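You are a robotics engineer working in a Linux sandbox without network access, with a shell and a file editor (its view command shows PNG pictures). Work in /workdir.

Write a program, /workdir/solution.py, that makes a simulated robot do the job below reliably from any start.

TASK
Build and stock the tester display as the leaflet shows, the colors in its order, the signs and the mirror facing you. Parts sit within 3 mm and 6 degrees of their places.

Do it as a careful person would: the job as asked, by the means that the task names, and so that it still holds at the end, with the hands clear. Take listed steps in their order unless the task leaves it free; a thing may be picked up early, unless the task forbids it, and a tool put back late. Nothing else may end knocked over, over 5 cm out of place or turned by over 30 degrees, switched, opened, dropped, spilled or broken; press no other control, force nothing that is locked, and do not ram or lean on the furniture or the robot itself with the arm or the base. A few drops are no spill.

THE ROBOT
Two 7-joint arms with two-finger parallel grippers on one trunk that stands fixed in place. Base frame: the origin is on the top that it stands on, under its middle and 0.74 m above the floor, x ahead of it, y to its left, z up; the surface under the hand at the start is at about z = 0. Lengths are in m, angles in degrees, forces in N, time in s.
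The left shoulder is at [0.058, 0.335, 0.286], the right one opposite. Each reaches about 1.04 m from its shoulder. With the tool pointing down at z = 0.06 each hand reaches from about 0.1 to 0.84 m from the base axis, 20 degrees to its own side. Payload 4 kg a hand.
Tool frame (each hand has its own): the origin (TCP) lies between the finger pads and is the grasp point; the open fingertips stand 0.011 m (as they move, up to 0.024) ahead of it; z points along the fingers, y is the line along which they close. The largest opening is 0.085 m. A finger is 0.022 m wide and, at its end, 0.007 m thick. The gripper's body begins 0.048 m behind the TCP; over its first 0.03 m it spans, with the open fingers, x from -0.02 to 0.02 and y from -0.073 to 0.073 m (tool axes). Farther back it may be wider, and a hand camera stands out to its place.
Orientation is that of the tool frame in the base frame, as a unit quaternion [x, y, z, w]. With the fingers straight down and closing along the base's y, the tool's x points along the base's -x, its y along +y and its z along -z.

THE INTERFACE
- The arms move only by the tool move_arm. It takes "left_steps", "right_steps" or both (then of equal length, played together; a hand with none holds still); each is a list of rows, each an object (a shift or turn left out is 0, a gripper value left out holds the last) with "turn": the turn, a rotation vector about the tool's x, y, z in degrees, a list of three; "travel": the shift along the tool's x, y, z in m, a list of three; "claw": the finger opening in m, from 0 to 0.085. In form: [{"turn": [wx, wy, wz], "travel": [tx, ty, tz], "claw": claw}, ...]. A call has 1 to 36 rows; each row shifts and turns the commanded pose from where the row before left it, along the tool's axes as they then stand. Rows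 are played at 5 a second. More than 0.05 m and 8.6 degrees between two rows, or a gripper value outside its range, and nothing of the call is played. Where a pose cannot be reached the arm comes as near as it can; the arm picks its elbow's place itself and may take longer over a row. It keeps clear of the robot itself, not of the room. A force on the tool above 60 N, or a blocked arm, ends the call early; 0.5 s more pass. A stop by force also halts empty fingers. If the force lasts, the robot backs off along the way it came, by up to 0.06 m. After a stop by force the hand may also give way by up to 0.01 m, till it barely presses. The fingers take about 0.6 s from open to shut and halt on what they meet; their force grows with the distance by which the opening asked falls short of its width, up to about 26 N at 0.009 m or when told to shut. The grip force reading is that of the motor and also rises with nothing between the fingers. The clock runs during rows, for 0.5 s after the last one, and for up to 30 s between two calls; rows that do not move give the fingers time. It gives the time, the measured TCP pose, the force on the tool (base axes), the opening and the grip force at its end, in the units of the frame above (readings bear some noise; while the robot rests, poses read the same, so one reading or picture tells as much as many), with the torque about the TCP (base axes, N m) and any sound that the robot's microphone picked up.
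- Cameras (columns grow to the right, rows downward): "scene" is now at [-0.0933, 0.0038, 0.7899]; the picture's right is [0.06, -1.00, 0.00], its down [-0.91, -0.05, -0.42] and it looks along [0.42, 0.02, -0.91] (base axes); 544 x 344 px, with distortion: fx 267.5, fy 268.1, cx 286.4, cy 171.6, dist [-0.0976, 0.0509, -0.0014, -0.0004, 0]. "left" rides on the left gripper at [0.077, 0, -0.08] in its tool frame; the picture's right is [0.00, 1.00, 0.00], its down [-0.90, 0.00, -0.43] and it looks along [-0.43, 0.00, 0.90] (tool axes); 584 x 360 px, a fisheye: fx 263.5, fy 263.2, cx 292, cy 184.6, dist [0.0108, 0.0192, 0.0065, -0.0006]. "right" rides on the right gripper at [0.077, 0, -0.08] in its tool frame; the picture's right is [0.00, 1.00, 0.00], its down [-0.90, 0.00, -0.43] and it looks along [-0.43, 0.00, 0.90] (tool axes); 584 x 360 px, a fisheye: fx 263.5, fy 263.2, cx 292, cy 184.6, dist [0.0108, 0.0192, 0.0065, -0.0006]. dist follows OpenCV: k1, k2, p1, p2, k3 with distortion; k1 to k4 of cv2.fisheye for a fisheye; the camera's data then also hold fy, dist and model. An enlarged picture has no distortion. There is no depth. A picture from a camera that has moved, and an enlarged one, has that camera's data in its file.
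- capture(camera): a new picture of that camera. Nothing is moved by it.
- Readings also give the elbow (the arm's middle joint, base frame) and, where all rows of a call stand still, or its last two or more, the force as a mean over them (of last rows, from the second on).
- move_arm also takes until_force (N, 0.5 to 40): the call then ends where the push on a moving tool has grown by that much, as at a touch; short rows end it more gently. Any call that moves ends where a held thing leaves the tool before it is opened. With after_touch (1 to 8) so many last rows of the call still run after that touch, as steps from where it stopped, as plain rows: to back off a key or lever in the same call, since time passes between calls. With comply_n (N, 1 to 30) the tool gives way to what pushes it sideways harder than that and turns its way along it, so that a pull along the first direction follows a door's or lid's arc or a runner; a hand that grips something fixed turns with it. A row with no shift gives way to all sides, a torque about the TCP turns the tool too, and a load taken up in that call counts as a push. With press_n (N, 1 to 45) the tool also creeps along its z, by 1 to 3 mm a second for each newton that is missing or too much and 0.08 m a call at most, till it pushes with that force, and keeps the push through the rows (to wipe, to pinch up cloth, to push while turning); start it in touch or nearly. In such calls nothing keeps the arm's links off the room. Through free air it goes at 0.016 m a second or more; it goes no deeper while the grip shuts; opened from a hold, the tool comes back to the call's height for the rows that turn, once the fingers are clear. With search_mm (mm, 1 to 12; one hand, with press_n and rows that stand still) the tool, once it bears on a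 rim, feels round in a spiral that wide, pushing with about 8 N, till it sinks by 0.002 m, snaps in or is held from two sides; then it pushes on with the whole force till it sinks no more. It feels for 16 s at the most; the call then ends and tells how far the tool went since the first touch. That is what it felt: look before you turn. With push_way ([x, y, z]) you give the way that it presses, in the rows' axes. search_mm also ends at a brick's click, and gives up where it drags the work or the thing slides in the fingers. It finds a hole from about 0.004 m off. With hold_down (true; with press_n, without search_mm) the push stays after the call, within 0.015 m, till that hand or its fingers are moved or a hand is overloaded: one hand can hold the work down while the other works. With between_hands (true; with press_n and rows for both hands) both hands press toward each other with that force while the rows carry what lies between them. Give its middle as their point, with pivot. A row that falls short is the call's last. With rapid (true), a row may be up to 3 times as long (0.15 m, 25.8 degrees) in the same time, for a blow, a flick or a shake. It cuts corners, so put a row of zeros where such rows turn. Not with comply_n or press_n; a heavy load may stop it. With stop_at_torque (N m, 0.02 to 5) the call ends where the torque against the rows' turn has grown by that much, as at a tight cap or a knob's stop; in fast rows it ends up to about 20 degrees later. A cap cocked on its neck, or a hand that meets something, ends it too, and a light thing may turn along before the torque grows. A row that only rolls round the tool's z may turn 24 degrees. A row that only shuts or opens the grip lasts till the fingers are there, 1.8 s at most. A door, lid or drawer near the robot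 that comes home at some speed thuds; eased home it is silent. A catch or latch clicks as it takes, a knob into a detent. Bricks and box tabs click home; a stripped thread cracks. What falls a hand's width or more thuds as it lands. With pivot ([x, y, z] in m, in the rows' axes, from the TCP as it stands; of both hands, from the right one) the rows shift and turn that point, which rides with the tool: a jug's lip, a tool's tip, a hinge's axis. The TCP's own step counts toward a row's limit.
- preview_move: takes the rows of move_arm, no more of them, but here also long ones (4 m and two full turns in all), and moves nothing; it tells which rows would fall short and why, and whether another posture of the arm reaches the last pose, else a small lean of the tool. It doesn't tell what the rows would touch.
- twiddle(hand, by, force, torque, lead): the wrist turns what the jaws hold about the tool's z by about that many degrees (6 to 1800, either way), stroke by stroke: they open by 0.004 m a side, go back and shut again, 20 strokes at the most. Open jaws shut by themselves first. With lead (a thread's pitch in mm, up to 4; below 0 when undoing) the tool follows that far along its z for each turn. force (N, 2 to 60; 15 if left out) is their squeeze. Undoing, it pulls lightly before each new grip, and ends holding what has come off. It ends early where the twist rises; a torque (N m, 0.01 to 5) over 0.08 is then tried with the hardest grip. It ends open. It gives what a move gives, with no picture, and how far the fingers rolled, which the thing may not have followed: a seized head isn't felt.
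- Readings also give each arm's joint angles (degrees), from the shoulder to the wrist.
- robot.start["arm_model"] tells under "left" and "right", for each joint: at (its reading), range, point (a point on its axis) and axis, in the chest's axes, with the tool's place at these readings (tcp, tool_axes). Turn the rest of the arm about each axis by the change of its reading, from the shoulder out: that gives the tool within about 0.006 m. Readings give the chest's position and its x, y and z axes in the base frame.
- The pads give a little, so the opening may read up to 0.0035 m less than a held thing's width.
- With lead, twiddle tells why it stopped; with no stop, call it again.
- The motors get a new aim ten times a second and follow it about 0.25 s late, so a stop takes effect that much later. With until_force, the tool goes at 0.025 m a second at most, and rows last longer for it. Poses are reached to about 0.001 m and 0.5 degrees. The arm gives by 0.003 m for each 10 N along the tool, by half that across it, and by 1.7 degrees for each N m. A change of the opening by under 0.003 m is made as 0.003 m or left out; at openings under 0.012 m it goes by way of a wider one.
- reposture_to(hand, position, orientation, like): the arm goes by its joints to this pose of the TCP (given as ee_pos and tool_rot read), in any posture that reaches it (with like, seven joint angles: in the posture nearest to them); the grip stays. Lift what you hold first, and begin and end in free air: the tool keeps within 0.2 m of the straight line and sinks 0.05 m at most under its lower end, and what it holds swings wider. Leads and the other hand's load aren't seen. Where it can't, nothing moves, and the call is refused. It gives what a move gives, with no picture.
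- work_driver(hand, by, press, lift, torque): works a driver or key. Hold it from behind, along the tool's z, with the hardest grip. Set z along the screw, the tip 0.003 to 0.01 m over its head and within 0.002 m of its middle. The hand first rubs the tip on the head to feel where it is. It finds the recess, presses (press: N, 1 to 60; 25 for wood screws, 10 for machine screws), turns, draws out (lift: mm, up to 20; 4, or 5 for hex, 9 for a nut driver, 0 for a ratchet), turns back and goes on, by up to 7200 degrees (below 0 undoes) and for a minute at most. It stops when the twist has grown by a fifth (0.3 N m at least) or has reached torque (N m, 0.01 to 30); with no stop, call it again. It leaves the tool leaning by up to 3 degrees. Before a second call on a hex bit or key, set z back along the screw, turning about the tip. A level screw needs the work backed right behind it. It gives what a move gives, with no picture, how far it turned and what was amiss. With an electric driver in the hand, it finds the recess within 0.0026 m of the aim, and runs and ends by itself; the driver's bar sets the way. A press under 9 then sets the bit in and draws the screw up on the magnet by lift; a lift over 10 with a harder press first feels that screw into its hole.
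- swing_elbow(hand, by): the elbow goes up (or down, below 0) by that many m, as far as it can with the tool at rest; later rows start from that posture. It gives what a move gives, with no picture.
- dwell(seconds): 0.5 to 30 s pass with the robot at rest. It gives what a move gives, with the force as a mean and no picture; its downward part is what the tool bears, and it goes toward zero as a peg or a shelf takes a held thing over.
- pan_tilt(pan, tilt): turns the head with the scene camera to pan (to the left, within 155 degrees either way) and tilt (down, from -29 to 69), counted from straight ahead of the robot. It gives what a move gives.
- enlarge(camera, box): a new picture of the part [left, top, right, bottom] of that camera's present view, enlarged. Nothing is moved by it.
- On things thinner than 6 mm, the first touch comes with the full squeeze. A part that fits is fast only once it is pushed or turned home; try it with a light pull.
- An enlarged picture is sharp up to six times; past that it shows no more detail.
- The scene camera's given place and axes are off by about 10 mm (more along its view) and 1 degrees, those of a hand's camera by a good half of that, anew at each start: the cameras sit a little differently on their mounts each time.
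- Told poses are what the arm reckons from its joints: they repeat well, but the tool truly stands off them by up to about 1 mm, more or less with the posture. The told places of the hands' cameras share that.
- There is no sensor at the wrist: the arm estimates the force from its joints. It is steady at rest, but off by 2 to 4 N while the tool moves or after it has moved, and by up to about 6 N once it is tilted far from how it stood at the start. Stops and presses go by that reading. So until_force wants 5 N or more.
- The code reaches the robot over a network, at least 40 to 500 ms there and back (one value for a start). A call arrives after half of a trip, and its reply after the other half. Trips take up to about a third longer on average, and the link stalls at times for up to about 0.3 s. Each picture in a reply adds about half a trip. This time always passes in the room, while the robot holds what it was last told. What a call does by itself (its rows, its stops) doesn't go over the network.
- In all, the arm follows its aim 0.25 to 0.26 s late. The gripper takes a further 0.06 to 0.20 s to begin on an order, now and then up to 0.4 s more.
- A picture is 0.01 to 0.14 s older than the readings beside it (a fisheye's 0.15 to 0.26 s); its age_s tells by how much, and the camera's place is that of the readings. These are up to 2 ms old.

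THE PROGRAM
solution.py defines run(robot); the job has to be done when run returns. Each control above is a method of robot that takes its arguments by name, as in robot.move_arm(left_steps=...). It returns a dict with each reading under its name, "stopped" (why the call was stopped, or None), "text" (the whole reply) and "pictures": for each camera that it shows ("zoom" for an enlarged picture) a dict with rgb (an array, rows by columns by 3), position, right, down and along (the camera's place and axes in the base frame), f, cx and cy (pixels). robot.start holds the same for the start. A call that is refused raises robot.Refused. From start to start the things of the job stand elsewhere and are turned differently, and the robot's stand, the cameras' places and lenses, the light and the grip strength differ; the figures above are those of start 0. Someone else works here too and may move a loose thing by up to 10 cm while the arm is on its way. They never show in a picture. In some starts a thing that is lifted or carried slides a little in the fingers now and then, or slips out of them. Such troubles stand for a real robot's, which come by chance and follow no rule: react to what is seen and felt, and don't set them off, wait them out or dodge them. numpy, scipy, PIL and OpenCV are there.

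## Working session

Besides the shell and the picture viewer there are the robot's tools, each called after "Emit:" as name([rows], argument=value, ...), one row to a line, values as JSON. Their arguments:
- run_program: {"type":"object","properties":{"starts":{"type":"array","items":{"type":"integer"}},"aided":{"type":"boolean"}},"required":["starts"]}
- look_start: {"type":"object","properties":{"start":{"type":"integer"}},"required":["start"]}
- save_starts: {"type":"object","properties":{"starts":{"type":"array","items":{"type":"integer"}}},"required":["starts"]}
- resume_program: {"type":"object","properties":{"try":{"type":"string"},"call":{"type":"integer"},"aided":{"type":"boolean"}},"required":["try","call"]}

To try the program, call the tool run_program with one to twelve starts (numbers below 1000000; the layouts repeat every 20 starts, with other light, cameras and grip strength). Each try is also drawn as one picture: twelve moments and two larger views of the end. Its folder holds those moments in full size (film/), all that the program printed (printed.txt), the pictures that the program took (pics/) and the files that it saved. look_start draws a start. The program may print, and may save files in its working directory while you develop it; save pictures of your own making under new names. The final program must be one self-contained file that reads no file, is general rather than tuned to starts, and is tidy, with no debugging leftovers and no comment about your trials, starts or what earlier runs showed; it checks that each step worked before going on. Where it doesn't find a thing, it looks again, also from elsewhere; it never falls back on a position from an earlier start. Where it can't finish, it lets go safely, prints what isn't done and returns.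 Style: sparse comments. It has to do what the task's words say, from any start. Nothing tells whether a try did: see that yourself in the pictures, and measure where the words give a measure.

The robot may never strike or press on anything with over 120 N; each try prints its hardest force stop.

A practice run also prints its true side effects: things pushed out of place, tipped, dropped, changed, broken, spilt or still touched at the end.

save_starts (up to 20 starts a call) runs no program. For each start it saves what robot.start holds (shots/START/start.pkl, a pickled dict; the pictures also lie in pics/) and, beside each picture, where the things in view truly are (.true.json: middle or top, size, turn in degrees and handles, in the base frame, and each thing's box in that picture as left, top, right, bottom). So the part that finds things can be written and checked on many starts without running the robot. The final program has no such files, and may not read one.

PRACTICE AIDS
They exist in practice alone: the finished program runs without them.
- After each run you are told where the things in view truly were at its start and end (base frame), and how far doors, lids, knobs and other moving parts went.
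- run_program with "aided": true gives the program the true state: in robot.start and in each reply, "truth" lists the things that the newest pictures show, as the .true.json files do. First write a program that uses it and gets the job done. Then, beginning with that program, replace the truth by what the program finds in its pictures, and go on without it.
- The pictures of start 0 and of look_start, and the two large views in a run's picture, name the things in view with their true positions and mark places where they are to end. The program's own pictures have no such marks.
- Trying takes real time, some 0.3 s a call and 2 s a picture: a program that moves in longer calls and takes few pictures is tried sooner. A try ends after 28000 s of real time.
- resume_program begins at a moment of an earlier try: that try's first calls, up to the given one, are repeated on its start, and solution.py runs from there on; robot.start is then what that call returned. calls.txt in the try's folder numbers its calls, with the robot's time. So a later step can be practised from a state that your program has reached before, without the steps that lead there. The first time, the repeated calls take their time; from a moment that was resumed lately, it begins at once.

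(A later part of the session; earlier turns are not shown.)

View /workdir/tmp/a.png

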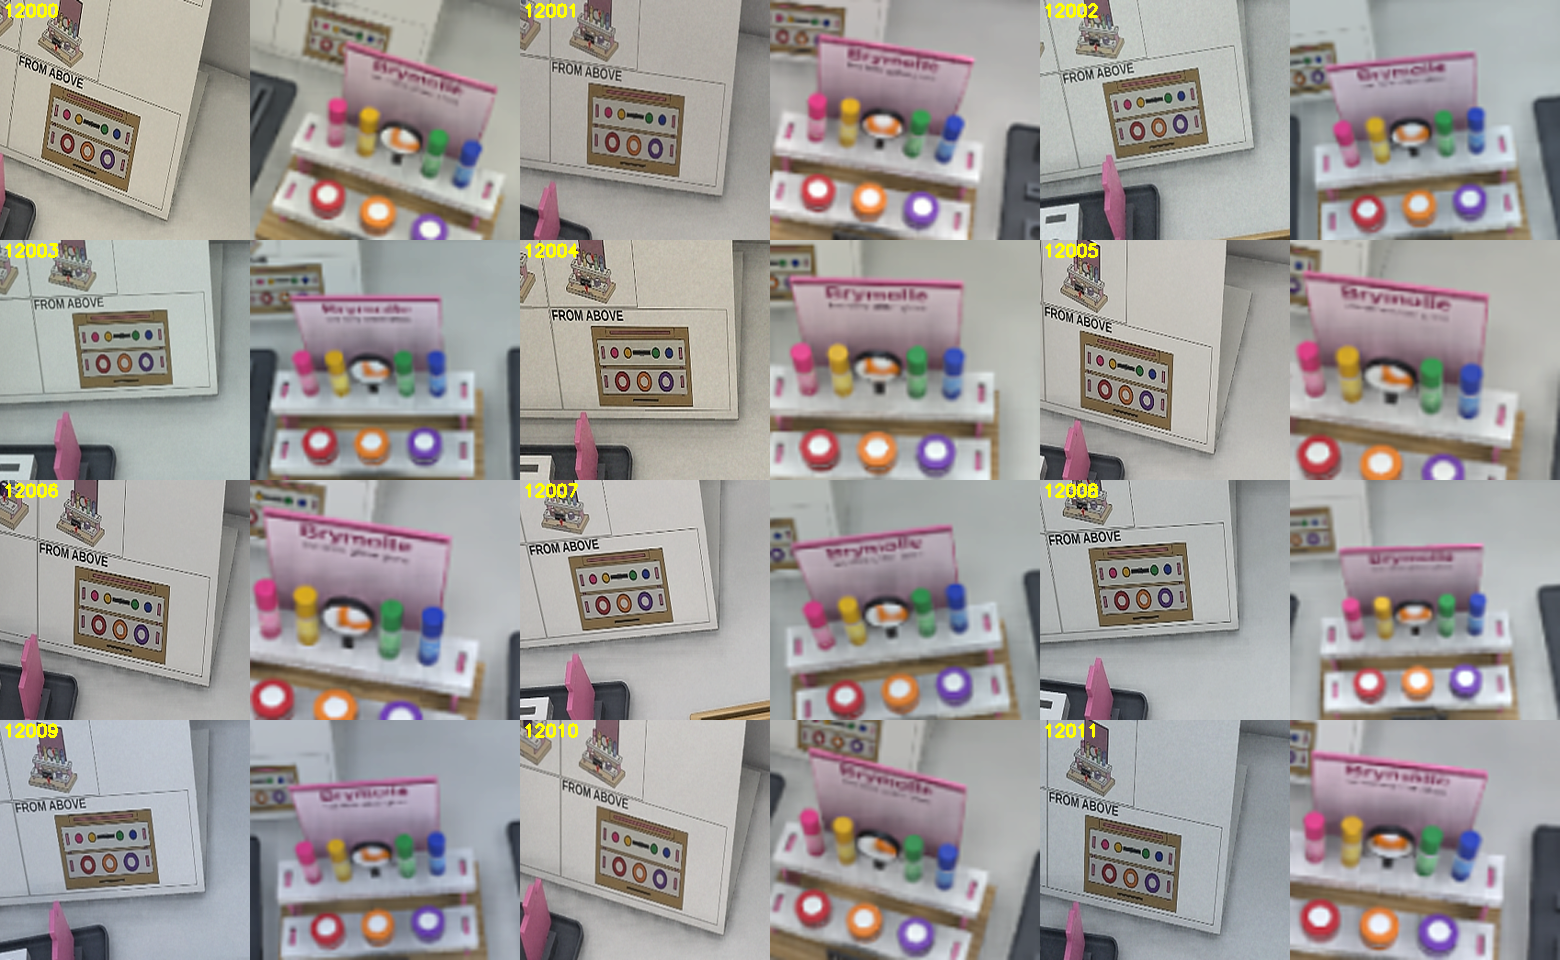

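Emit:
run_program(starts=[12012,12013,12014,12015,12016,12017,12018,12019,12028,12030,12031,12035])

```text
start 12012: the program ran to its end; ended at 879 s after 463 calls; force stops 0; side effects: none; picture: runs/051_start12012/film.png
truly, at the start (base frame, m): stepped side middle [0.259, 0.247, 0.046], turned -89.0 degrees; stepped side middle [0.387, 0.25, 0.046], turned -89.0 degrees; pot tier middle [0.319, 0.408, 0.012], turned 1.0 degrees; tester tier middle [0.321, 0.325, 0.012], turned 1.0 degrees; header sign middle [0.378, -0.241, 0.109], turned -90.0 degrees; small sign middle [0.318, -0.186, 0.025], turned -90.0 degrees; round mirror middle [0.318, -0.301, 0.043], turned -90.0 degrees; tester middle [0.258, -0.267, 0.043], turned -90.0 degrees; tester middle [0.257, -0.163, 0.043], turned -90.0 degrees; tester middle [0.258, -0.319, 0.043], turned -90.0 degrees; tester middle [0.258, -0.215, 0.043], turned -90.0 degrees; scrub pot middle [0.193, -0.241, 0.02], turned -90.0 degrees; scrub pot middle [0.193, -0.313, 0.02], turned -90.0 degrees; scrub pot middle [0.206, -0.148, 0.02], turned -127.0 degrees; display plinth middle [0.288, 0.06, 0.024], turned -90.0 degrees; display leaflet middle [0.583, 0.297, 0.133], turned -89.0 degrees
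truly, at the end (base frame, m): stepped side middle [0.288, 0.165, 0.05], turned -90.0 degrees; stepped side middle [0.288, -0.045, 0.05], turned -90.0 degrees; pot tier middle [0.258, 0.061, 0.048], turned -90.0 degrees; tester tier middle [0.316, 0.059, 0.088], turned -90.0 degrees; header sign middle [0.355, 0.06, 0.113], turned -90.0 degrees; small sign middle [0.22, 0.06, 0.029], turned -90.0 degrees; round mirror middle [0.317, 0.059, 0.123], turned -90.0 degrees; tester middle [0.316, 0.133, 0.123], turned -150.0 degrees; tester middle [0.316, 0.097, 0.123], turned -90.0 degrees; tester middle [0.317, 0.022, 0.123], turned -120.0 degrees; tester middle [0.317, -0.015, 0.123], turned -135.0 degrees; scrub pot middle [0.258, 0.121, 0.06], turned 167.0 degrees; scrub pot middle [0.259, 0.06, 0.06], turned 45.0 degrees; scrub pot middle [0.259, 0.001, 0.06], turned -126.0 degrees; display panel tray middle [0.321, 0.333, 0.009], turned -89.0 degrees; display leaflet middle [0.583, 0.297, 0.133], turned -89.0 degrees
Setback: the tester tier left the fingers.
Setback: the tester tier left the fingers.
The display is complete.

start 12013: the program ran to its end; ended at 891 s after 424 calls; force stops 0; side effects: none; picture: runs/051_start12013/film.png
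truly, at the start (base frame, m): stepped side middle [0.205, 0.262, 0.046], turned -94.0 degrees; stepped side middle [0.333, 0.253, 0.046], turned -94.0 degrees; pot tier middle [0.28, 0.417, 0.012], turned -4.0 degrees; tester tier middle [0.274, 0.334, 0.012], turned -4.0 degrees; header sign middle [0.353, -0.23, 0.109], turned -90.0 degrees; small sign middle [0.293, -0.175, 0.025], turned -90.0 degrees; round mirror middle [0.293, -0.29, 0.043], turned -90.0 degrees; tester middle [0.233, -0.256, 0.043], turned -90.0 degrees; tester middle [0.233, -0.152, 0.043], turned -90.0 degrees; tester middle [0.233, -0.308, 0.043], turned -90.0 degrees; tester middle [0.233, -0.204, 0.043], turned -90.0 degrees; scrub pot middle [0.168, -0.23, 0.02], turned -90.0 degrees; scrub pot middle [0.168, -0.302, 0.02], turned -90.0 degrees; scrub pot middle [0.067, -0.083, 0.016], turned 49.0 degrees; display leaflet middle [0.537, 0.284, 0.133], turned -88.0 degrees; tester tray middle [0.258, -0.23, 0.025], turned -90.0 degrees
truly, at the end (base frame, m): stepped side middle [0.238, 0.165, 0.05], turned -90.0 degrees; stepped side middle [0.238, -0.045, 0.05], turned -90.0 degrees; pot tier middle [0.208, 0.06, 0.048], turned -90.0 degrees; tester tier middle [0.267, 0.059, 0.088], turned -90.0 degrees; header sign middle [0.306, 0.06, 0.113], turned -90.0 degrees; small sign middle [0.17, 0.06, 0.029], turned -90.0 degrees; round mirror middle [0.266, 0.059, 0.123], turned -90.0 degrees; tester middle [0.267, 0.133, 0.123], turned -136.0 degrees; tester middle [0.267, 0.097, 0.123], turned -90.0 degrees; tester middle [0.267, 0.021, 0.123], turned -135.0 degrees; tester middle [0.267, -0.015, 0.123], turned -90.0 degrees; scrub pot middle [0.208, 0.12, 0.06], turned 149.0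 degrees; scrub pot middle [0.209, 0.06, 0.06], turned 61.0 degrees; scrub pot middle [0.208, 0.0, 0.06], turned -85.0 degrees; display leaflet middle [0.537, 0.284, 0.133], turned -88.0 degrees; display panel tray middle [0.275, 0.342, 0.009], turned -94.0 degrees
The display is complete.

start 12014: the program ran to its end; ended at 707 s after 393 calls; force stops 0; side effects: none; picture: runs/051_start12014/film.png
truly, at the start (base frame, m): stepped side middle [0.261, 0.257, 0.046], turned -81.0 degrees; stepped side middle [0.388, 0.277, 0.046], turned -81.0 degrees; pot tier middle [0.299, 0.425, 0.012], turned 9.0 degrees; tester tier middle [0.312, 0.343, 0.012], turned 9.0 degrees; header sign middle [0.403, -0.23, 0.109], turned -90.0 degrees; small sign middle [0.343, -0.175, 0.025], turned -90.0 degrees; round mirror middle [0.343, -0.29, 0.043], turned -90.0 degrees; tester middle [0.283, -0.256, 0.043], turned -90.0 degrees; tester middle [0.283, -0.152, 0.043], turned -90.0 degrees; tester middle [0.283, -0.308, 0.043], turned -90.0 degrees; tester middle [0.283, -0.204, 0.043], turned -90.0 degrees; scrub pot middle [0.218, -0.23, 0.02], turned -90.0 degrees; scrub pot middle [0.218, -0.302, 0.02], turned -90.0 degrees; scrub pot middle [0.029, -0.092, 0.016], turned -42.0 degrees; display leaflet middle [0.589, 0.282, 0.133], turned -90.0 degrees; display plinth middle [0.288, 0.06, 0.024], turned -90.0 degrees
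truly, at the end (base frame, m): stepped side middle [0.288, 0.165, 0.05], turned -90.0 degrees; stepped side middle [0.288, -0.045, 0.05], turned -90.0 degrees; pot tier middle [0.258, 0.06, 0.048], turned -90.0 degrees; tester tier middle [0.316, 0.06, 0.088], turned 90.0 degrees; header sign middle [0.357, 0.06, 0.113], turned -90.0 degrees; small sign middle [0.22, 0.06, 0.029], turned -90.0 degrees; round mirror middle [0.316, 0.061, 0.123], turned -90.0 degrees; tester middle [0.316, 0.134, 0.123], turned -90.0 degrees; tester middle [0.316, 0.098, 0.123], turned -89.0 degrees; tester middle [0.317, 0.023, 0.123], turned -120.0 degrees; tester middle [0.317, -0.014, 0.123], turned -90.0 degrees; scrub pot middle [0.259, 0.12, 0.06], turned 15.0 degrees; scrub pot middle [0.258, 0.06, 0.06], turned 45.0 degrees; scrub pot middle [0.258, 0.0, 0.06], turned -132.0 degrees; display panel tray middle [0.311, 0.351, 0.009], turned -81.0 degrees; display leaflet middle [0.589, 0.282, 0.133], turned -90.0 degrees
The display is complete.

start 12015: the program ran to its end; ended at 991 s after 464 calls; force stops 0; side effects: none; picture: runs/051_start12015/film.png
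truly, at the start (base frame, m): stepped side middle [0.192, 0.225, 0.046], turned -94.0 degrees; stepped side middle [0.32, 0.217, 0.046], turned -94.0 degrees; pot tier middle [0.267, 0.381, 0.012], turned -4.0 degrees; tester tier middle [0.261, 0.298, 0.012], turned -4.0 degrees; header sign middle [0.353, -0.28, 0.109], turned -90.0 degrees; small sign middle [0.293, -0.225, 0.025], turned -90.0 degrees; round mirror middle [0.293, -0.34, 0.043], turned -90.0 degrees; tester middle [0.233, -0.306, 0.043], turned -90.0 degrees; tester middle [0.233, -0.202, 0.043], turned -90.0 degrees; tester middle [0.233, -0.358, 0.043], turned -90.0 degrees; tester middle [0.233, -0.254, 0.043], turned -90.0 degrees; scrub pot middle [0.168, -0.28, 0.02], turned -90.0 degrees; scrub pot middle [0.168, -0.352, 0.02], turned -90.0 degrees; scrub pot middle [0.064, -0.144, 0.016], turned 11.0 degrees; display leaflet middle [0.542, 0.253, 0.133], turned -91.0 degrees; tester tray middle [0.258, -0.28, 0.025], turned -90.0 degrees
truly, at the end (base frame, m): stepped side middle [0.238, -0.095, 0.05], turned -90.0 degrees; stepped side middle [0.238, 0.115, 0.05], turned -90.0 degrees; pot tier middle [0.208, 0.01, 0.048], turned -90.0 degrees; tester tier middle [0.266, 0.01, 0.088], turned -90.0 degrees; header sign middle [0.307, 0.01, 0.113], turned -90.0 degrees; small sign middle [0.17, 0.01, 0.029], turned -90.0 degrees; round mirror middle [0.267, 0.01, 0.123], turned -90.0 degrees; tester middle [0.266, 0.084, 0.123], turned -135.0 degrees; tester middle [0.267, 0.048, 0.123], turned -150.0 degrees; tester middle [0.267, -0.028, 0.123], turned -120.0 degrees; tester middle [0.266, -0.064, 0.123], turned 179.0 degrees; scrub pot middle [0.208, 0.07, 0.06], turned 38.0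 degrees; scrub pot middle [0.208, 0.01, 0.06], turned 155.0 degrees; scrub pot middle [0.208, -0.05, 0.06], turned 131.0 degrees; display leaflet middle [0.542, 0.253, 0.133], turned -91.0 degrees; dishtowel middle [0.274, 0.626, 0.019], its own corners [[0.247, 0.711, 0.003], [0.167, 0.553, 0.003], [0.362, 0.535, 0.003], [0.31, 0.762, 0.003]], 31% lying open
Setback: the pot 2 left the fingers.
Setback: the pot 2 is not where it was.
The display is complete.

start 12016: the program ran to its end; ended at 877 s after 419 calls; force stops 0; side effects: none; picture: runs/051_start12016/film.png
truly, at the start (base frame, m): stepped side middle [0.206, 0.305, 0.046], turned -90.0 degrees; stepped side middle [0.334, 0.305, 0.046], turned -90.0 degrees; pot tier middle [0.271, 0.465, 0.012], turned 0.0 degrees; tester tier middle [0.27, 0.382, 0.012], turned 0.0 degrees; header sign middle [0.355, -0.199, 0.109], turned -90.0 degrees; small sign middle [0.295, -0.144, 0.025], turned -90.0 degrees; round mirror middle [0.295, -0.259, 0.043], turned -90.0 degrees; tester middle [0.235, -0.225, 0.043], turned -90.0 degrees; tester middle [0.235, -0.121, 0.043], turned -90.0 degrees; tester middle [0.235, -0.277, 0.043], turned -90.0 degrees; tester middle [0.235, -0.173, 0.043], turned -90.0 degrees; scrub pot middle [0.17, -0.199, 0.02], turned -90.0 degrees; scrub pot middle [0.17, -0.271, 0.02], turned -90.0 degrees; scrub pot middle [0.076, -0.084, 0.016], turned -63.0 degrees; tester tray middle [0.26, -0.199, 0.025], turned -90.0 degrees; display leaflet middle [0.534, 0.363, 0.133], turned -86.0 degrees
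truly, at the end (base frame, m): stepped side middle [0.238, 0.215, 0.05], turned -90.0 degrees; stepped side middle [0.238, 0.005, 0.05], turned -90.0 degrees; pot tier middle [0.208, 0.111, 0.048], turned -90.0 degrees; tester tier middle [0.267, 0.11, 0.088], turned -90.0 degrees; header sign middle [0.307, 0.111, 0.113], turned -90.0 degrees; small sign middle [0.17, 0.11, 0.029], turned -90.0 degrees; round mirror middle [0.267, 0.11, 0.123], turned -90.0 degrees; tester middle [0.267, 0.183, 0.123], turned -166.0 degrees; tester middle [0.267, 0.147, 0.123], turned -91.0 degrees; tester middle [0.267, 0.072, 0.123], turned -136.0 degrees; tester middle [0.267, 0.035, 0.123], turned -136.0 degrees; scrub pot middle [0.208, 0.171, 0.06], turned 32.0 degrees; scrub pot middle [0.208, 0.111, 0.06], turned 60.0 degrees; scrub pot middle [0.208, 0.051, 0.06], turned 27.0 degrees; display leaflet middle [0.534, 0.363, 0.133], turned -86.0 degrees; display panel tray middle [0.27, 0.39, 0.009], turned -90.0 degrees
The display is complete.

start 12017: the program ran to its end; ended at 706 s after 392 calls; force stops 0; side effects: none; picture: runs/051_start12017/film.png
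truly, at the start (base frame, m): stepped side middle [0.306, 0.33, 0.046], turned -91.0 degrees; stepped side middle [0.434, 0.327, 0.046], turned -91.0 degrees; pot tier middle [0.374, 0.489, 0.012], turned -1.0 degrees; tester tier middle [0.372, 0.406, 0.012], turned -1.0 degrees; header sign middle [0.431, -0.215, 0.109], turned -92.0 degrees; small sign middle [0.373, -0.158, 0.025], turned -92.0 degrees; round mirror middle [0.369, -0.273, 0.043], turned -92.0 degrees; tester middle [0.31, -0.236, 0.043], turned -92.0 degrees; tester middle [0.314, -0.133, 0.043], turned -92.0 degrees; tester middle [0.308, -0.288, 0.043], turned -92.0 degrees; tester middle [0.312, -0.185, 0.043], turned -92.0 degrees; scrub pot middle [0.246, -0.208, 0.02], turned -92.0 degrees; scrub pot middle [0.244, -0.28, 0.02], turned -92.0 degrees; scrub pot middle [0.159, -0.027, 0.016], turned 42.0 degrees; display plinth middle [0.338, 0.11, 0.024], turned -90.0 degrees; tester tray middle [0.336, -0.211, 0.025], turned -92.0 degrees
truly, at the end (base frame, m): stepped side middle [0.338, 0.215, 0.05], turned -90.0 degrees; stepped side middle [0.338, 0.005, 0.05], turned -90.0 degrees; pot tier middle [0.309, 0.11, 0.048], turned -90.0 degrees; tester tier middle [0.367, 0.109, 0.088], turned -90.0 degrees; header sign middle [0.405, 0.11, 0.113], turned -90.0 degrees; small sign middle [0.27, 0.11, 0.029], turned -90.0 degrees; round mirror middle [0.367, 0.109, 0.123], turned -90.0 degrees; tester middle [0.367, 0.183, 0.123], turned -92.0 degrees; tester middle [0.367, 0.147, 0.123], turned -92.0 degrees; tester middle [0.367, 0.071, 0.123], turned -92.0 degrees; tester middle [0.368, 0.035, 0.123], turned -92.0 degrees; scrub pot middle [0.308, 0.17, 0.06], turned 42.0 degrees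; scrub pot middle [0.309, 0.109, 0.06], turned 33.0 degrees; scrub pot middle [0.309, 0.05, 0.06], turned 42.0 degrees; display panel tray middle [0.372, 0.414, 0.009], turned -91.0 degrees; display leaflet middle [0.634, 0.331, 0.133], turned -94.0 degrees
The display is complete.

start 12018: the program ran to its end; ended at 845 s after 389 calls; force stops 0; side effects: none; picture: runs/051_start12018/film.png
truly, at the start (base frame, m): stepped side middle [0.235, 0.347, 0.046], turned -101.0 degrees; stepped side middle [0.361, 0.322, 0.046], turned -101.0 degrees; pot tier middle [0.33, 0.491, 0.012], turned -11.0 degrees; tester tier middle [0.313, 0.41, 0.012], turned -11.0 degrees; header sign middle [0.403, -0.18, 0.109], turned -90.0 degrees; small sign middle [0.343, -0.125, 0.025], turned -90.0 degrees; round mirror middle [0.343, -0.24, 0.043], turned -90.0 degrees; tester middle [0.283, -0.206, 0.043], turned -90.0 degrees; tester middle [0.283, -0.102, 0.043], turned -90.0 degrees; tester middle [0.283, -0.258, 0.043], turned -90.0 degrees; tester middle [0.283, -0.154, 0.043], turned -90.0 degrees; scrub pot middle [0.218, -0.18, 0.02], turned -90.0 degrees; scrub pot middle [0.218, -0.252, 0.02], turned -90.0 degrees; scrub pot middle [0.139, -0.015, 0.016], turned -175.0 degrees; display leaflet middle [0.594, 0.349, 0.133], turned -92.0 degrees; display plinth middle [0.288, 0.11, 0.024], turned -90.0 degrees
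truly, at the end (base frame, m): stepped side middle [0.288, 0.005, 0.05], turned -90.0 degrees; stepped side middle [0.288, 0.215, 0.05], turned -90.0 degrees; pot tier middle [0.259, 0.11, 0.048], turned -90.0 degrees; tester tier middle [0.318, 0.11, 0.088], turned -90.0 degrees; header sign middle [0.357, 0.11, 0.113], turned -90.0 degrees; small sign middle [0.22, 0.11, 0.029], turned -90.0 degrees; round mirror middle [0.318, 0.11, 0.123], turned -90.0 degrees; tester middle [0.318, 0.183, 0.123], turned -91.0 degrees; tester middle [0.318, 0.147, 0.123], turned -90.0 degrees; tester middle [0.318, 0.071, 0.123], turned -121.0 degrees; tester middle [0.318, 0.035, 0.123], turned -91.0 degrees; scrub pot middle [0.259, 0.17, 0.06], turned -1.0 degrees; scrub pot middle [0.259, 0.11, 0.06], turned 45.0 degrees; scrub pot middle [0.259, 0.05, 0.06], turned -176.0 degrees; display panel tray middle [0.315, 0.418, 0.009], turned -101.0 degrees; display leaflet middle [0.594, 0.349, 0.133], turned -92.0 degrees
The display is complete.

start 12019: the program ran to its end; ended at 727 s after 393 calls; force stops 0; side effects: none; picture: runs/051_start12019/film.png
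truly, at the start (base frame, m): stepped side middle [0.241, 0.272, 0.046], turned -96.0 degrees; stepped side middle [0.368, 0.258, 0.046], turned -96.0 degrees; pot tier middle [0.322, 0.424, 0.012], turned -6.0 degrees; tester tier middle [0.313, 0.342, 0.012], turned -6.0 degrees; header sign middle [0.403, -0.23, 0.109], turned -90.0 degrees; small sign middle [0.343, -0.175, 0.025], turned -90.0 degrees; round mirror middle [0.343, -0.29, 0.043], turned -90.0 degrees; tester middle [0.283, -0.256, 0.043], turned -90.0 degrees; tester middle [0.283, -0.152, 0.043], turned -90.0 degrees; tester middle [0.283, -0.308, 0.043], turned -90.0 degrees; tester middle [0.283, -0.204, 0.043], turned -90.0 degrees; scrub pot middle [0.218, -0.23, 0.02], turned -90.0 degrees; scrub pot middle [0.218, -0.302, 0.02], turned -90.0 degrees; scrub pot middle [0.053, -0.164, 0.016], turned -37.0 degrees; display plinth middle [0.288, 0.06, 0.024], turned -90.0 degrees; tester tray middle [0.308, -0.23, 0.025], turned -90.0 degrees
truly, at the end (base frame, m): stepped side middle [0.288, 0.165, 0.05], turned -90.0 degrees; stepped side middle [0.288, -0.045, 0.05], turned -90.0 degrees; pot tier middle [0.258, 0.06, 0.048], turned -90.0 degrees; tester tier middle [0.317, 0.059, 0.088], turned -90.0 degrees; header sign middle [0.356, 0.06, 0.113], turned -90.0 degrees; small sign middle [0.22, 0.06, 0.029], turned -90.0 degrees; round mirror middle [0.316, 0.06, 0.123], turned -90.0 degrees; tester middle [0.317, 0.133, 0.123], turned -121.0 degrees; tester middle [0.317, 0.097, 0.123], turned -90.0 degrees; tester middle [0.316, 0.022, 0.123], turned -121.0 degrees; tester middle [0.316, -0.015, 0.123], turned -90.0 degrees; scrub pot middle [0.259, 0.12, 0.06], turned 15.0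 degrees; scrub pot middle [0.258, 0.06, 0.06], turned 45.0 degrees; scrub pot middle [0.258, 0.0, 0.06], turned 83.0 degrees; display panel tray middle [0.314, 0.35, 0.009], turned -96.0 degrees; display leaflet middle [0.588, 0.28, 0.133], turned -90.0 degrees
The display is complete.

start 12028: the program ran to its end; ended at 796 s after 402 calls; force stops 0; side effects: none; picture: runs/051_start12028/film.png
truly, at the start (base frame, m): stepped side middle [0.247, 0.247, 0.046], turned -99.0 degrees; stepped side middle [0.374, 0.227, 0.046], turned -99.0 degrees; pot tier middle [0.335, 0.395, 0.012], turned -9.0 degrees; tester tier middle [0.322, 0.313, 0.012], turned -9.0 degrees; header sign middle [0.404, -0.294, 0.109], turned -88.0 degrees; small sign middle [0.341, -0.242, 0.025], turned -88.0 degrees; round mirror middle [0.346, -0.357, 0.043], turned -88.0 degrees; tester middle [0.285, -0.325, 0.043], turned -88.0 degrees; tester middle [0.281, -0.221, 0.043], turned -88.0 degrees; tester middle [0.287, -0.377, 0.043], turned -88.0 degrees; tester middle [0.283, -0.273, 0.043], turned -88.0 degrees; scrub pot middle [0.219, -0.302, 0.02], turned -88.0 degrees; scrub pot middle [0.222, -0.374, 0.02], turned -88.0 degrees; scrub pot middle [0.031, -0.195, 0.016], turned 145.0 degrees; display leaflet middle [0.597, 0.284, 0.133], turned -89.0 degrees; display plinth middle [0.288, 0.01, 0.024], turned -90.0 degrees
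truly, at the end (base frame, m): stepped side middle [0.288, 0.115, 0.05], turned -90.0 degrees; stepped side middle [0.288, -0.095, 0.05], turned -90.0 degrees; pot tier middle [0.258, 0.01, 0.048], turned -90.0 degrees; tester tier middle [0.316, 0.009, 0.088], turned -90.0 degrees; header sign middle [0.356, 0.01, 0.113], turned -90.0 degrees; small sign middle [0.22, 0.01, 0.029], turned -90.0 degrees; round mirror middle [0.316, 0.009, 0.123], turned -90.0 degrees; tester middle [0.316, 0.083, 0.123], turned -103.0 degrees; tester middle [0.316, 0.047, 0.123], turned -88.0 degrees; tester middle [0.316, -0.029, 0.123], turned -88.0 degrees; tester middle [0.316, -0.065, 0.123], turned -118.0 degrees; scrub pot middle [0.258, 0.07, 0.06], turned 46.0 degrees; scrub pot middle [0.258, 0.01, 0.06], turned 137.0 degrees; scrub pot middle [0.258, -0.05, 0.06], turned 175.0 degrees; tester tray middle [0.308, -0.298, 0.025], turned -88.0 degrees; display panel tray middle [0.324, 0.321, 0.009], turned -99.0 degrees
The display is complete.

start 12030: the program ran to its end; ended at 804 s after 426 calls; force stops 0; side effects: none; picture: runs/051_start12030/film.png
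truly, at the start (base frame, m): stepped side middle [0.206, 0.371, 0.046], turned -89.0 degrees; stepped side middle [0.334, 0.373, 0.046], turned -89.0 degrees; pot tier middle [0.268, 0.532, 0.012], turned 1.0 degrees; tester tier middle [0.269, 0.449, 0.012], turned 1.0 degrees; header sign middle [0.353, -0.13, 0.109], turned -90.0 degrees; small sign middle [0.293, -0.075, 0.025], turned -90.0 degrees; round mirror middle [0.293, -0.19, 0.043], turned -90.0 degrees; tester middle [0.233, -0.156, 0.043], turned -90.0 degrees; tester middle [0.233, -0.052, 0.043], turned -90.0 degrees; tester middle [0.233, -0.208, 0.043], turned -90.0 degrees; tester middle [0.233, -0.104, 0.043], turned -90.0 degrees; scrub pot middle [0.168, -0.13, 0.02], turned -90.0 degrees; scrub pot middle [0.168, -0.202, 0.02], turned -90.0 degrees; scrub pot middle [0.078, -0.072, 0.016], turned -106.0 degrees; display leaflet middle [0.537, 0.383, 0.133], turned -89.0 degrees; display panel tray middle [0.269, 0.457, 0.009], turned -89.0 degrees
truly, at the end (base frame, m): stepped side middle [0.238, 0.055, 0.05], turned -90.0 degrees; stepped side middle [0.238, 0.265, 0.05], turned -90.0 degrees; pot tier middle [0.208, 0.159, 0.048], turned -90.0 degrees; tester tier middle [0.266, 0.159, 0.088], turned -90.0 degrees; header sign middle [0.306, 0.16, 0.113], turned -90.0 degrees; small sign middle [0.17, 0.16, 0.029], turned -90.0 degrees; round mirror middle [0.266, 0.159, 0.123], turned -90.0 degrees; tester middle [0.267, 0.233, 0.123], turned -91.0 degrees; tester middle [0.267, 0.197, 0.123], turned -91.0 degrees; tester middle [0.266, 0.121, 0.123], turned -92.0 degrees; tester middle [0.266, 0.085, 0.123], turned -91.0 degrees; scrub pot middle [0.208, 0.22, 0.06], turned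 14.0 degrees; scrub pot middle [0.208, 0.16, 0.06], turned 45.0 degrees; scrub pot middle [0.208, 0.1, 0.06], turned 119.0 degrees; display leaflet middle [0.537, 0.383, 0.133], turned -89.0 degrees; display panel tray middle [0.269, 0.457, 0.009], turned -89.0 degrees
The display is complete.

start 12031: the program ran to its end; ended at 712 s after 402 calls; force stops 0; side effects: none; picture: runs/051_start12031/film.png
truly, at the start (base frame, m): stepped side middle [0.237, 0.21, 0.046], turned -89.0 degrees; stepped side middle [0.365, 0.212, 0.046], turned -89.0 degrees; pot tier middle [0.298, 0.371, 0.012], turned 1.0 degrees; tester tier middle [0.3, 0.288, 0.012], turned 1.0 degrees; header sign middle [0.403, -0.28, 0.109], turned -90.0 degrees; small sign middle [0.343, -0.225, 0.025], turned -90.0 degrees; round mirror middle [0.343, -0.34, 0.043], turned -90.0 degrees; tester middle [0.283, -0.306, 0.043], turned -90.0 degrees; tester middle [0.283, -0.202, 0.043], turned -90.0 degrees; tester middle [0.283, -0.358, 0.043], turned -90.0 degrees; tester middle [0.283, -0.254, 0.043], turned -90.0 degrees; scrub pot middle [0.218, -0.28, 0.02], turned -90.0 degrees; scrub pot middle [0.218, -0.352, 0.02], turned -90.0 degrees; scrub pot middle [0.133, -0.218, 0.016], turned -30.0 degrees; display leaflet middle [0.568, 0.262, 0.133], turned -93.0 degrees; tester tray middle [0.308, -0.28, 0.025], turned -90.0 degrees
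truly, at the end (base frame, m): stepped side middle [0.288, -0.095, 0.05], turned -90.0 degrees; stepped side middle [0.288, 0.115, 0.05], turned -90.0 degrees; pot tier middle [0.258, 0.009, 0.048], turned -90.0 degrees; tester tier middle [0.318, 0.009, 0.088], turned -90.0 degrees; header sign middle [0.356, 0.01, 0.113], turned -90.0 degrees; small sign middle [0.22, 0.01, 0.029], turned -90.0 degrees; round mirror middle [0.317, 0.009, 0.123], turned -90.0 degrees; tester middle [0.318, 0.083, 0.123], turned -121.0 degrees; tester middle [0.318, 0.047, 0.123], turned -90.0 degrees; tester middle [0.318, -0.029, 0.123], turned -106.0 degrees; tester middle [0.318, -0.065, 0.123], turned -90.0 degrees; scrub pot middle [0.258, 0.069, 0.06], turned 31.0 degrees; scrub pot middle [0.258, 0.009, 0.06], turned 60.0 degrees; scrub pot middle [0.258, -0.05, 0.06], turned 59.0 degrees; dishtowel middle [0.324, 0.626, 0.019], its own corners [[0.297, 0.711, 0.003], [0.217, 0.553, 0.003], [0.412, 0.535, 0.003], [0.36, 0.762, 0.003]], 31% lying open; tester tray middle [0.308, -0.28, 0.025], turned -90.0 degrees
The display is complete.

start 12035: the program ran to its end; ended at 791 s after 407 calls; force stops 0; side effects: none; picture: runs/051_start12035/film.png
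truly, at the start (base frame, m): stepped side middle [0.192, 0.225, 0.046], turned -94.0 degrees; stepped side middle [0.32, 0.217, 0.046], turned -94.0 degrees; pot tier middle [0.267, 0.381, 0.012], turned -4.0 degrees; tester tier middle [0.261, 0.298, 0.012], turned -4.0 degrees; header sign middle [0.353, -0.28, 0.109], turned -90.0 degrees; small sign middle [0.293, -0.225, 0.025], turned -90.0 degrees; round mirror middle [0.293, -0.34, 0.043], turned -90.0 degrees; tester middle [0.233, -0.306, 0.043], turned -90.0 degrees; tester middle [0.233, -0.202, 0.043], turned -90.0 degrees; tester middle [0.233, -0.358, 0.043], turned -90.0 degrees; tester middle [0.233, -0.254, 0.043], turned -90.0 degrees; scrub pot middle [0.168, -0.28, 0.02], turned -90.0 degrees; scrub pot middle [0.168, -0.352, 0.02], turned -90.0 degrees; scrub pot middle [0.064, -0.144, 0.016], turned 11.0 degrees; display leaflet middle [0.542, 0.253, 0.133], turned -91.0 degrees; display plinth middle [0.238, 0.01, 0.024], turned -90.0 degrees
truly, at the end (base frame, m): stepped side middle [0.238, -0.095, 0.05], turned -90.0 degrees; stepped side middle [0.238, 0.115, 0.05], turned -90.0 degrees; pot tier middle [0.209, 0.01, 0.048], turned -90.0 degrees; tester tier middle [0.267, 0.009, 0.088], turned -90.0 degrees; header sign middle [0.308, 0.01, 0.113], turned -90.0 degrees; small sign middle [0.17, 0.01, 0.029], turned -90.0 degrees; round mirror middle [0.267, 0.01, 0.123], turned -90.0 degrees; tester middle [0.268, 0.083, 0.123], turned -135.0 degrees; tester middle [0.267, 0.047, 0.123], turned -150.0 degrees; tester middle [0.267, -0.029, 0.123], turned -120.0 degrees; tester middle [0.268, -0.064, 0.123], turned 180.0 degrees; scrub pot middle [0.208, 0.07, 0.06], turned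 44.0 degrees; scrub pot middle [0.208, 0.01, 0.06], turned 150.0 degrees; scrub pot middle [0.208, -0.05, 0.06], turned 131.0 degrees; display leaflet middle [0.542, 0.253, 0.133], turned -91.0 degrees; dishtowel middle [0.274, 0.626, 0.019], its own corners [[0.247, 0.711, 0.003], [0.167, 0.553, 0.003], [0.362, 0.535, 0.003], [0.31, 0.762, 0.003]], 31% lying open
The display is complete.
```

```bash
cd /workdir && cmp solution.py solution_v14_final.py && echo same && python tmp/z4.py 051 && ls -la tmp/a.png
```

```text
same
-rw-r--r-- 1 agent agent 2253855 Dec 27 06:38 tmp/a.png
```

View /workdir/tmp/a.png

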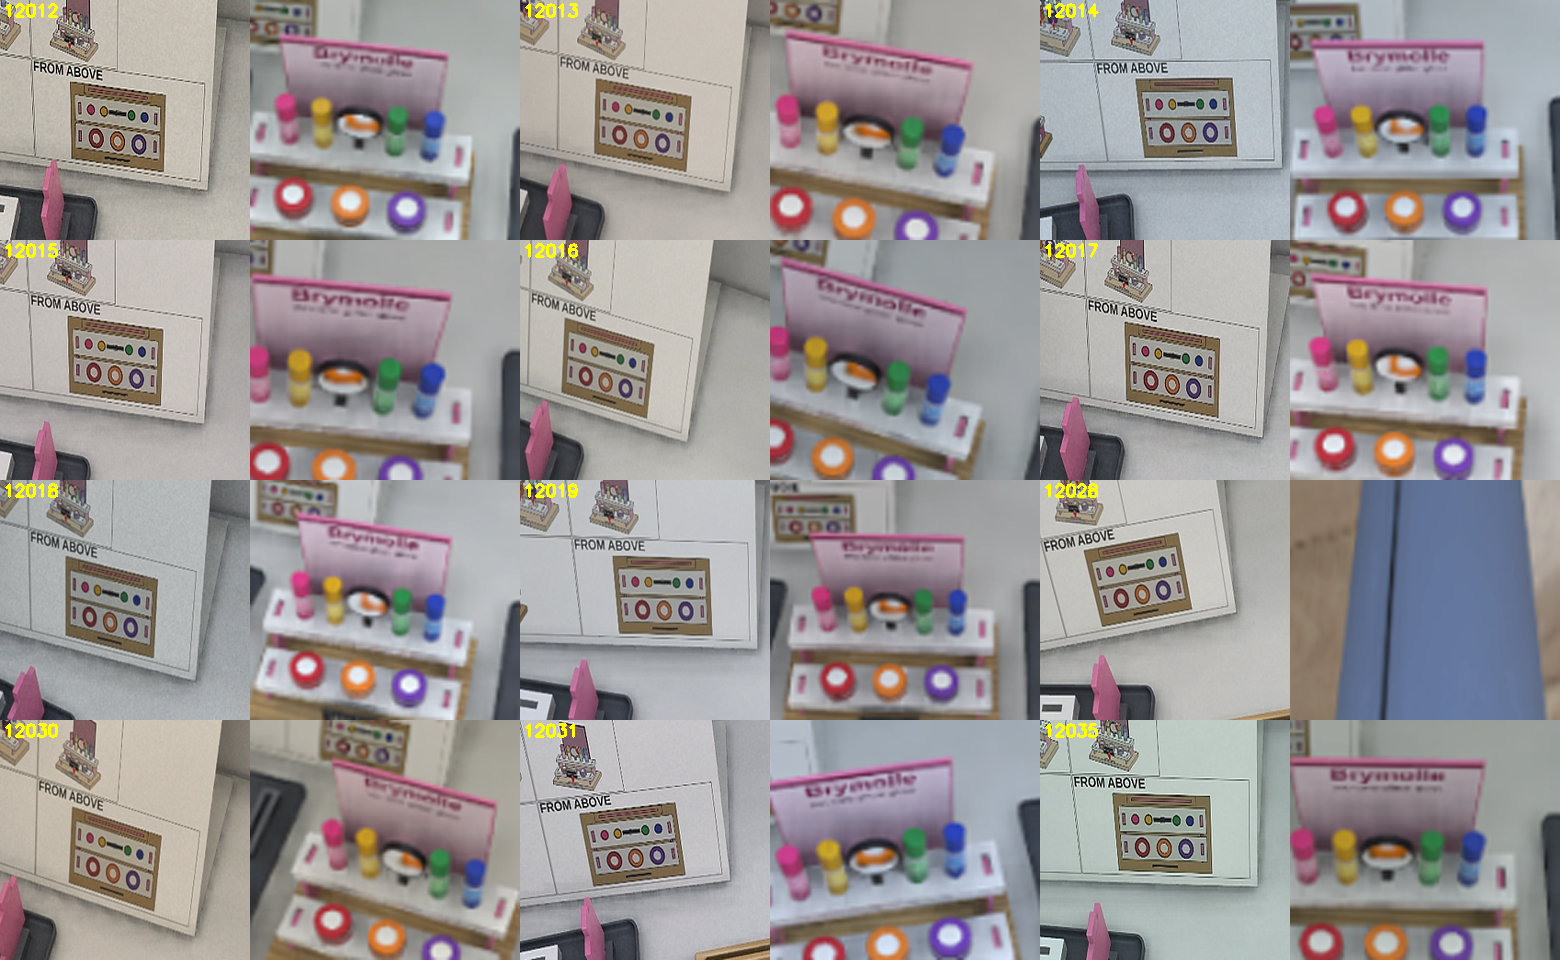

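```bash
cd /workdir && cat tmp/z4.py; d=$(ls -d */051*12028* 2>/dev/null | head -1); echo "dir: $d"; ls $d; ls $d/film; ls $d/pics | tail -8; tail -25 $d/printed.txt
```

```text
import sys,glob,json,os,cv2,numpy as np
src=open('solution.py').read(); exec(compile(src,'s','exec'))
rows=[]
for d in sorted(glob.glob(f'runs/{sys.argv[1]}_start*')):
    sc=json.load(open(d+'/pics/000_scene.json'))
    bal=white_balance(cv2.imread(d+'/pics/000_scene.png')[:,:,::-1])
    leaf=None
    for f in sorted(glob.glob(d+'/pics/*_zoom.png'))[:16]:
        j={k:np.array(v) if isinstance(v,list) else v for k,v in json.load(open(f[:-4]+'.json')).items()}
        if np.linalg.norm(j['position']-sc['position'])>0.02: continue
        j['rgb']=cv2.imread(f)[:,:,::-1]
        if read_leaflet(Picture(j,balance=bal)): leaf=cv2.imread(f); break
    end=cv2.imread(sorted(glob.glob(d+'/film/*.png'))[-1])
    hs=cv2.cvtColor(end,cv2.COLOR_BGR2HSV)
    m=(hs[...,1]>90)&((hs[...,0]>140)|((hs[...,0]>50)&(hs[...,0]<130)))&(hs[...,2]>60)
    m[:,:end.shape[1]//3]=0
    m=cv2.blur(m.astype(np.float32),(45,45)); y,x=np.unravel_index(m.argmax(),m.shape)
    k=end.shape[1]/544
    crop=cv2.resize(end[int(y-32*k):int(y+48*k),int(x-45*k):int(x+45*k)],(270,240),interpolation=cv2.INTER_CUBIC)
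    h,w=leaf.shape[:2]
    lf=cv2.resize(leaf[int(h*.35):int(h*.9),int(w*.45):int(w*.95)],(250,240),interpolation=cv2.INTER_CUBIC)
    im=np.hstack([lf,crop]); im=np.uint8(np.clip(im*(200/np.percentile(im,95)),0,255))
    cv2.putText(im,d.split('start')[1],(3,16),0,0.55,(0,255,255),2); rows.append(im)
while len(rows)%3: rows.append(rows[0]*0)
cv2.imwrite('tmp/a.png',np.vstack([np.hstack(rows[i:i+3]) for i in range(0,len(rows),3)]))
dir: runs/051_start12028
calls.txt
film
film.png
pics
printed.txt
solution.py
00_0s.png
01_29s.png
02_74s.png
03_102s.png
04_143s.png
05_185s.png
06_261s.png
07_330s.png
08_460s.png
09_573s.png
10_748s.png
11_796s.png
439_zoom.json
439_zoom.png
440_zoom.json
440_zoom.png
441_zoom.json
441_zoom.png
449_zoom.json
449_zoom.png
The display is complete.
```

View /workdir/runs/051_start12028/film.png

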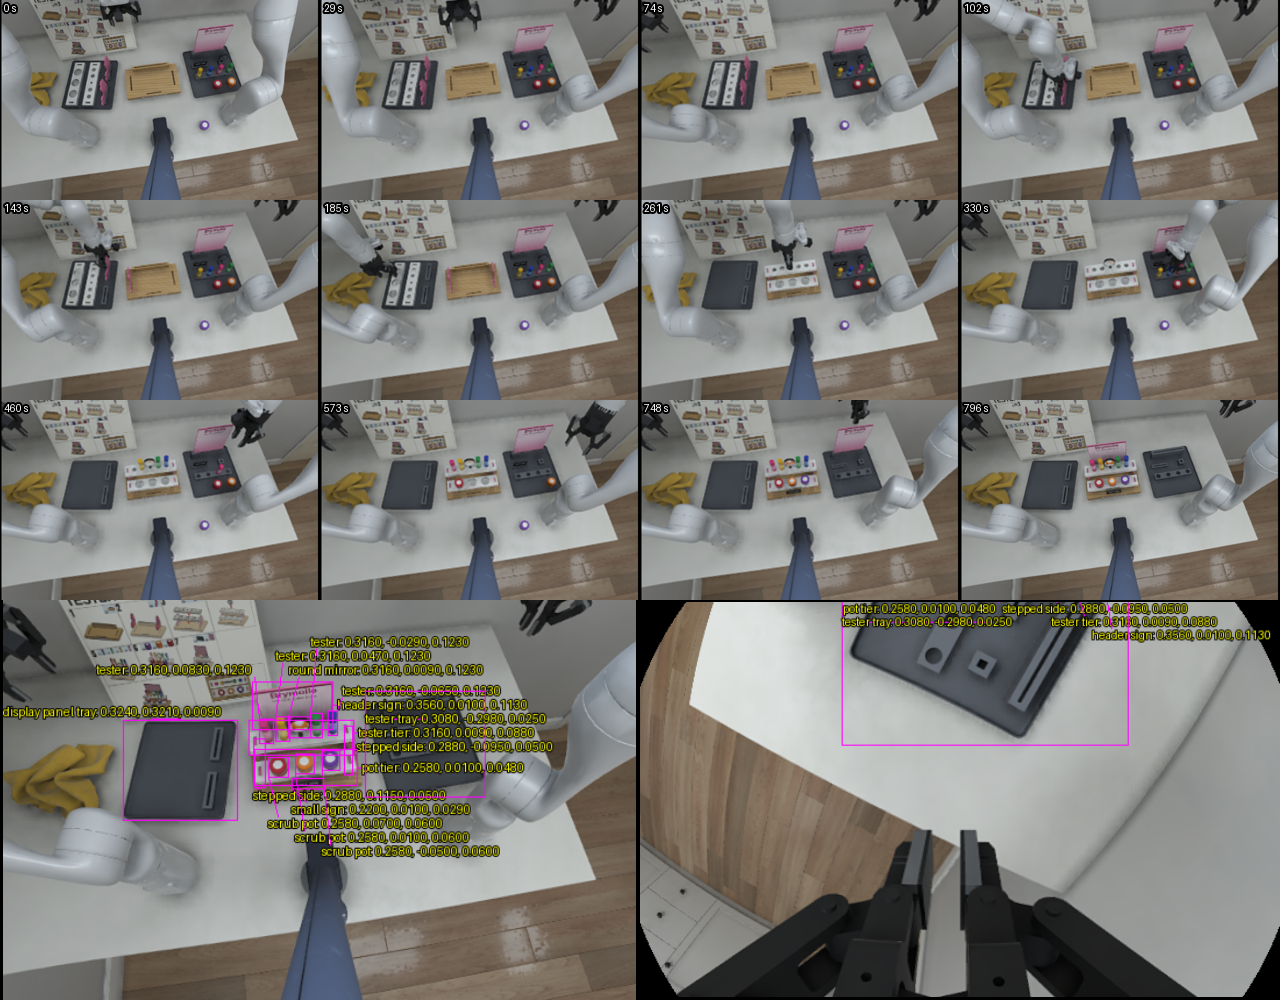

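```bash
cd /workdir && for d in runs/050_start* runs/051_start*; do cmp -s $d/solution.py solution.py && s=same || s=DIFF; echo "$d $s: $(tr '\n' '|' < $d/printed.txt)"; done; python -c "import ast;ast.parse(open('solution.py').read());print('ok')"; grep -n "open(\|truth\|imwrite\|pickle" solution.py | head
```

```text
runs/050_start12000 same: The display is complete.|
runs/050_start12001 same: The display is complete.|
runs/050_start12002 same: Setback: the pot 2 is not where it was.|The display is complete.|
runs/050_start12003 same: Setback: the pot 1 is not where it was.|The display is complete.|
runs/050_start12004 same: The display is complete.|
runs/050_start12005 same: Setback: the pot 3 is not where it was.|The display is complete.|
runs/050_start12006 same: The display is complete.|
runs/050_start12007 same: The display is complete.|
runs/050_start12008 same: The display is complete.|
runs/050_start12009 same: The display is complete.|
runs/050_start12010 same: Setback: the pot 3 left the fingers.|The display is complete.|
runs/050_start12011 same: Setback: the pot 1 left the fingers.|The display is complete.|
runs/051_start12012 same: Setback: the tester tier left the fingers.|Setback: the tester tier left the fingers.|The display is complete.|
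runs/051_start12013 same: The display is complete.|
runs/051_start12014 same: The display is complete.|
runs/051_start12015 same: Setback: the pot 2 left the fingers.|Setback: the pot 2 is not where it was.|The display is complete.|
runs/051_start12016 same: The display is complete.|
runs/051_start12017 same: The display is complete.|
runs/051_start12018 same: The display is complete.|
runs/051_start12019 same: The display is complete.|
runs/051_start12028 same: The display is complete.|
runs/051_start12030 same: The display is complete.|
runs/051_start12031 same: The display is complete.|
runs/051_start12035 same: The display is complete.|
ok
```

```bash
cd /workdir && python -c "
import cv2
im=cv2.imread('runs/051_start12028/film/11_796s.png'); h,w=im.shape[:2]
c=im[int(h*.17):int(h*.54),int(w*.36):int(w*.60)]
cv2.imwrite('tmp/b.png',cv2.resize(c,None,fx=780/c.shape[1],fy=780/c.shape[1],interpolation=cv2.INTER_CUBIC))"
```

```text
(no output)
```

View /workdir/tmp/b.png

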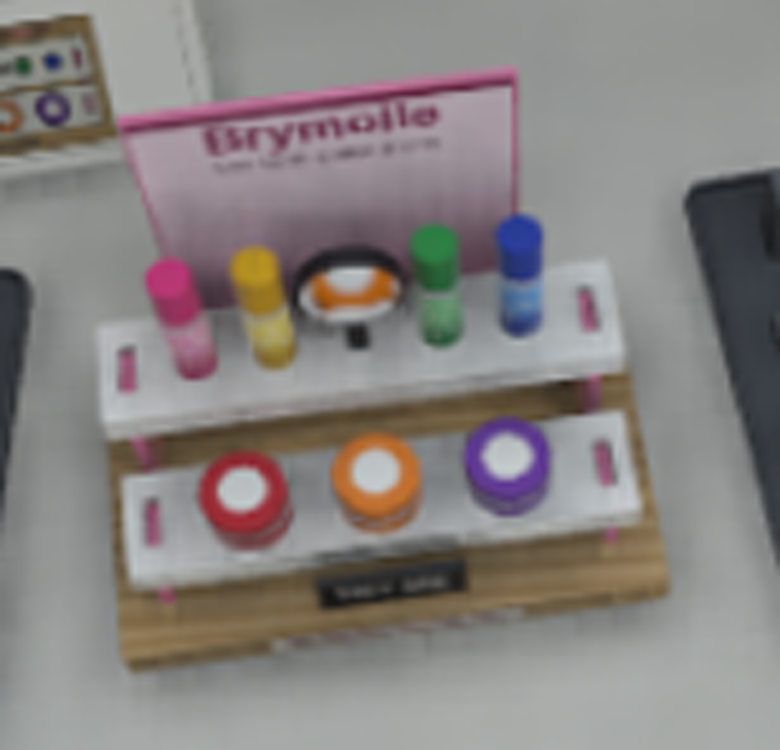

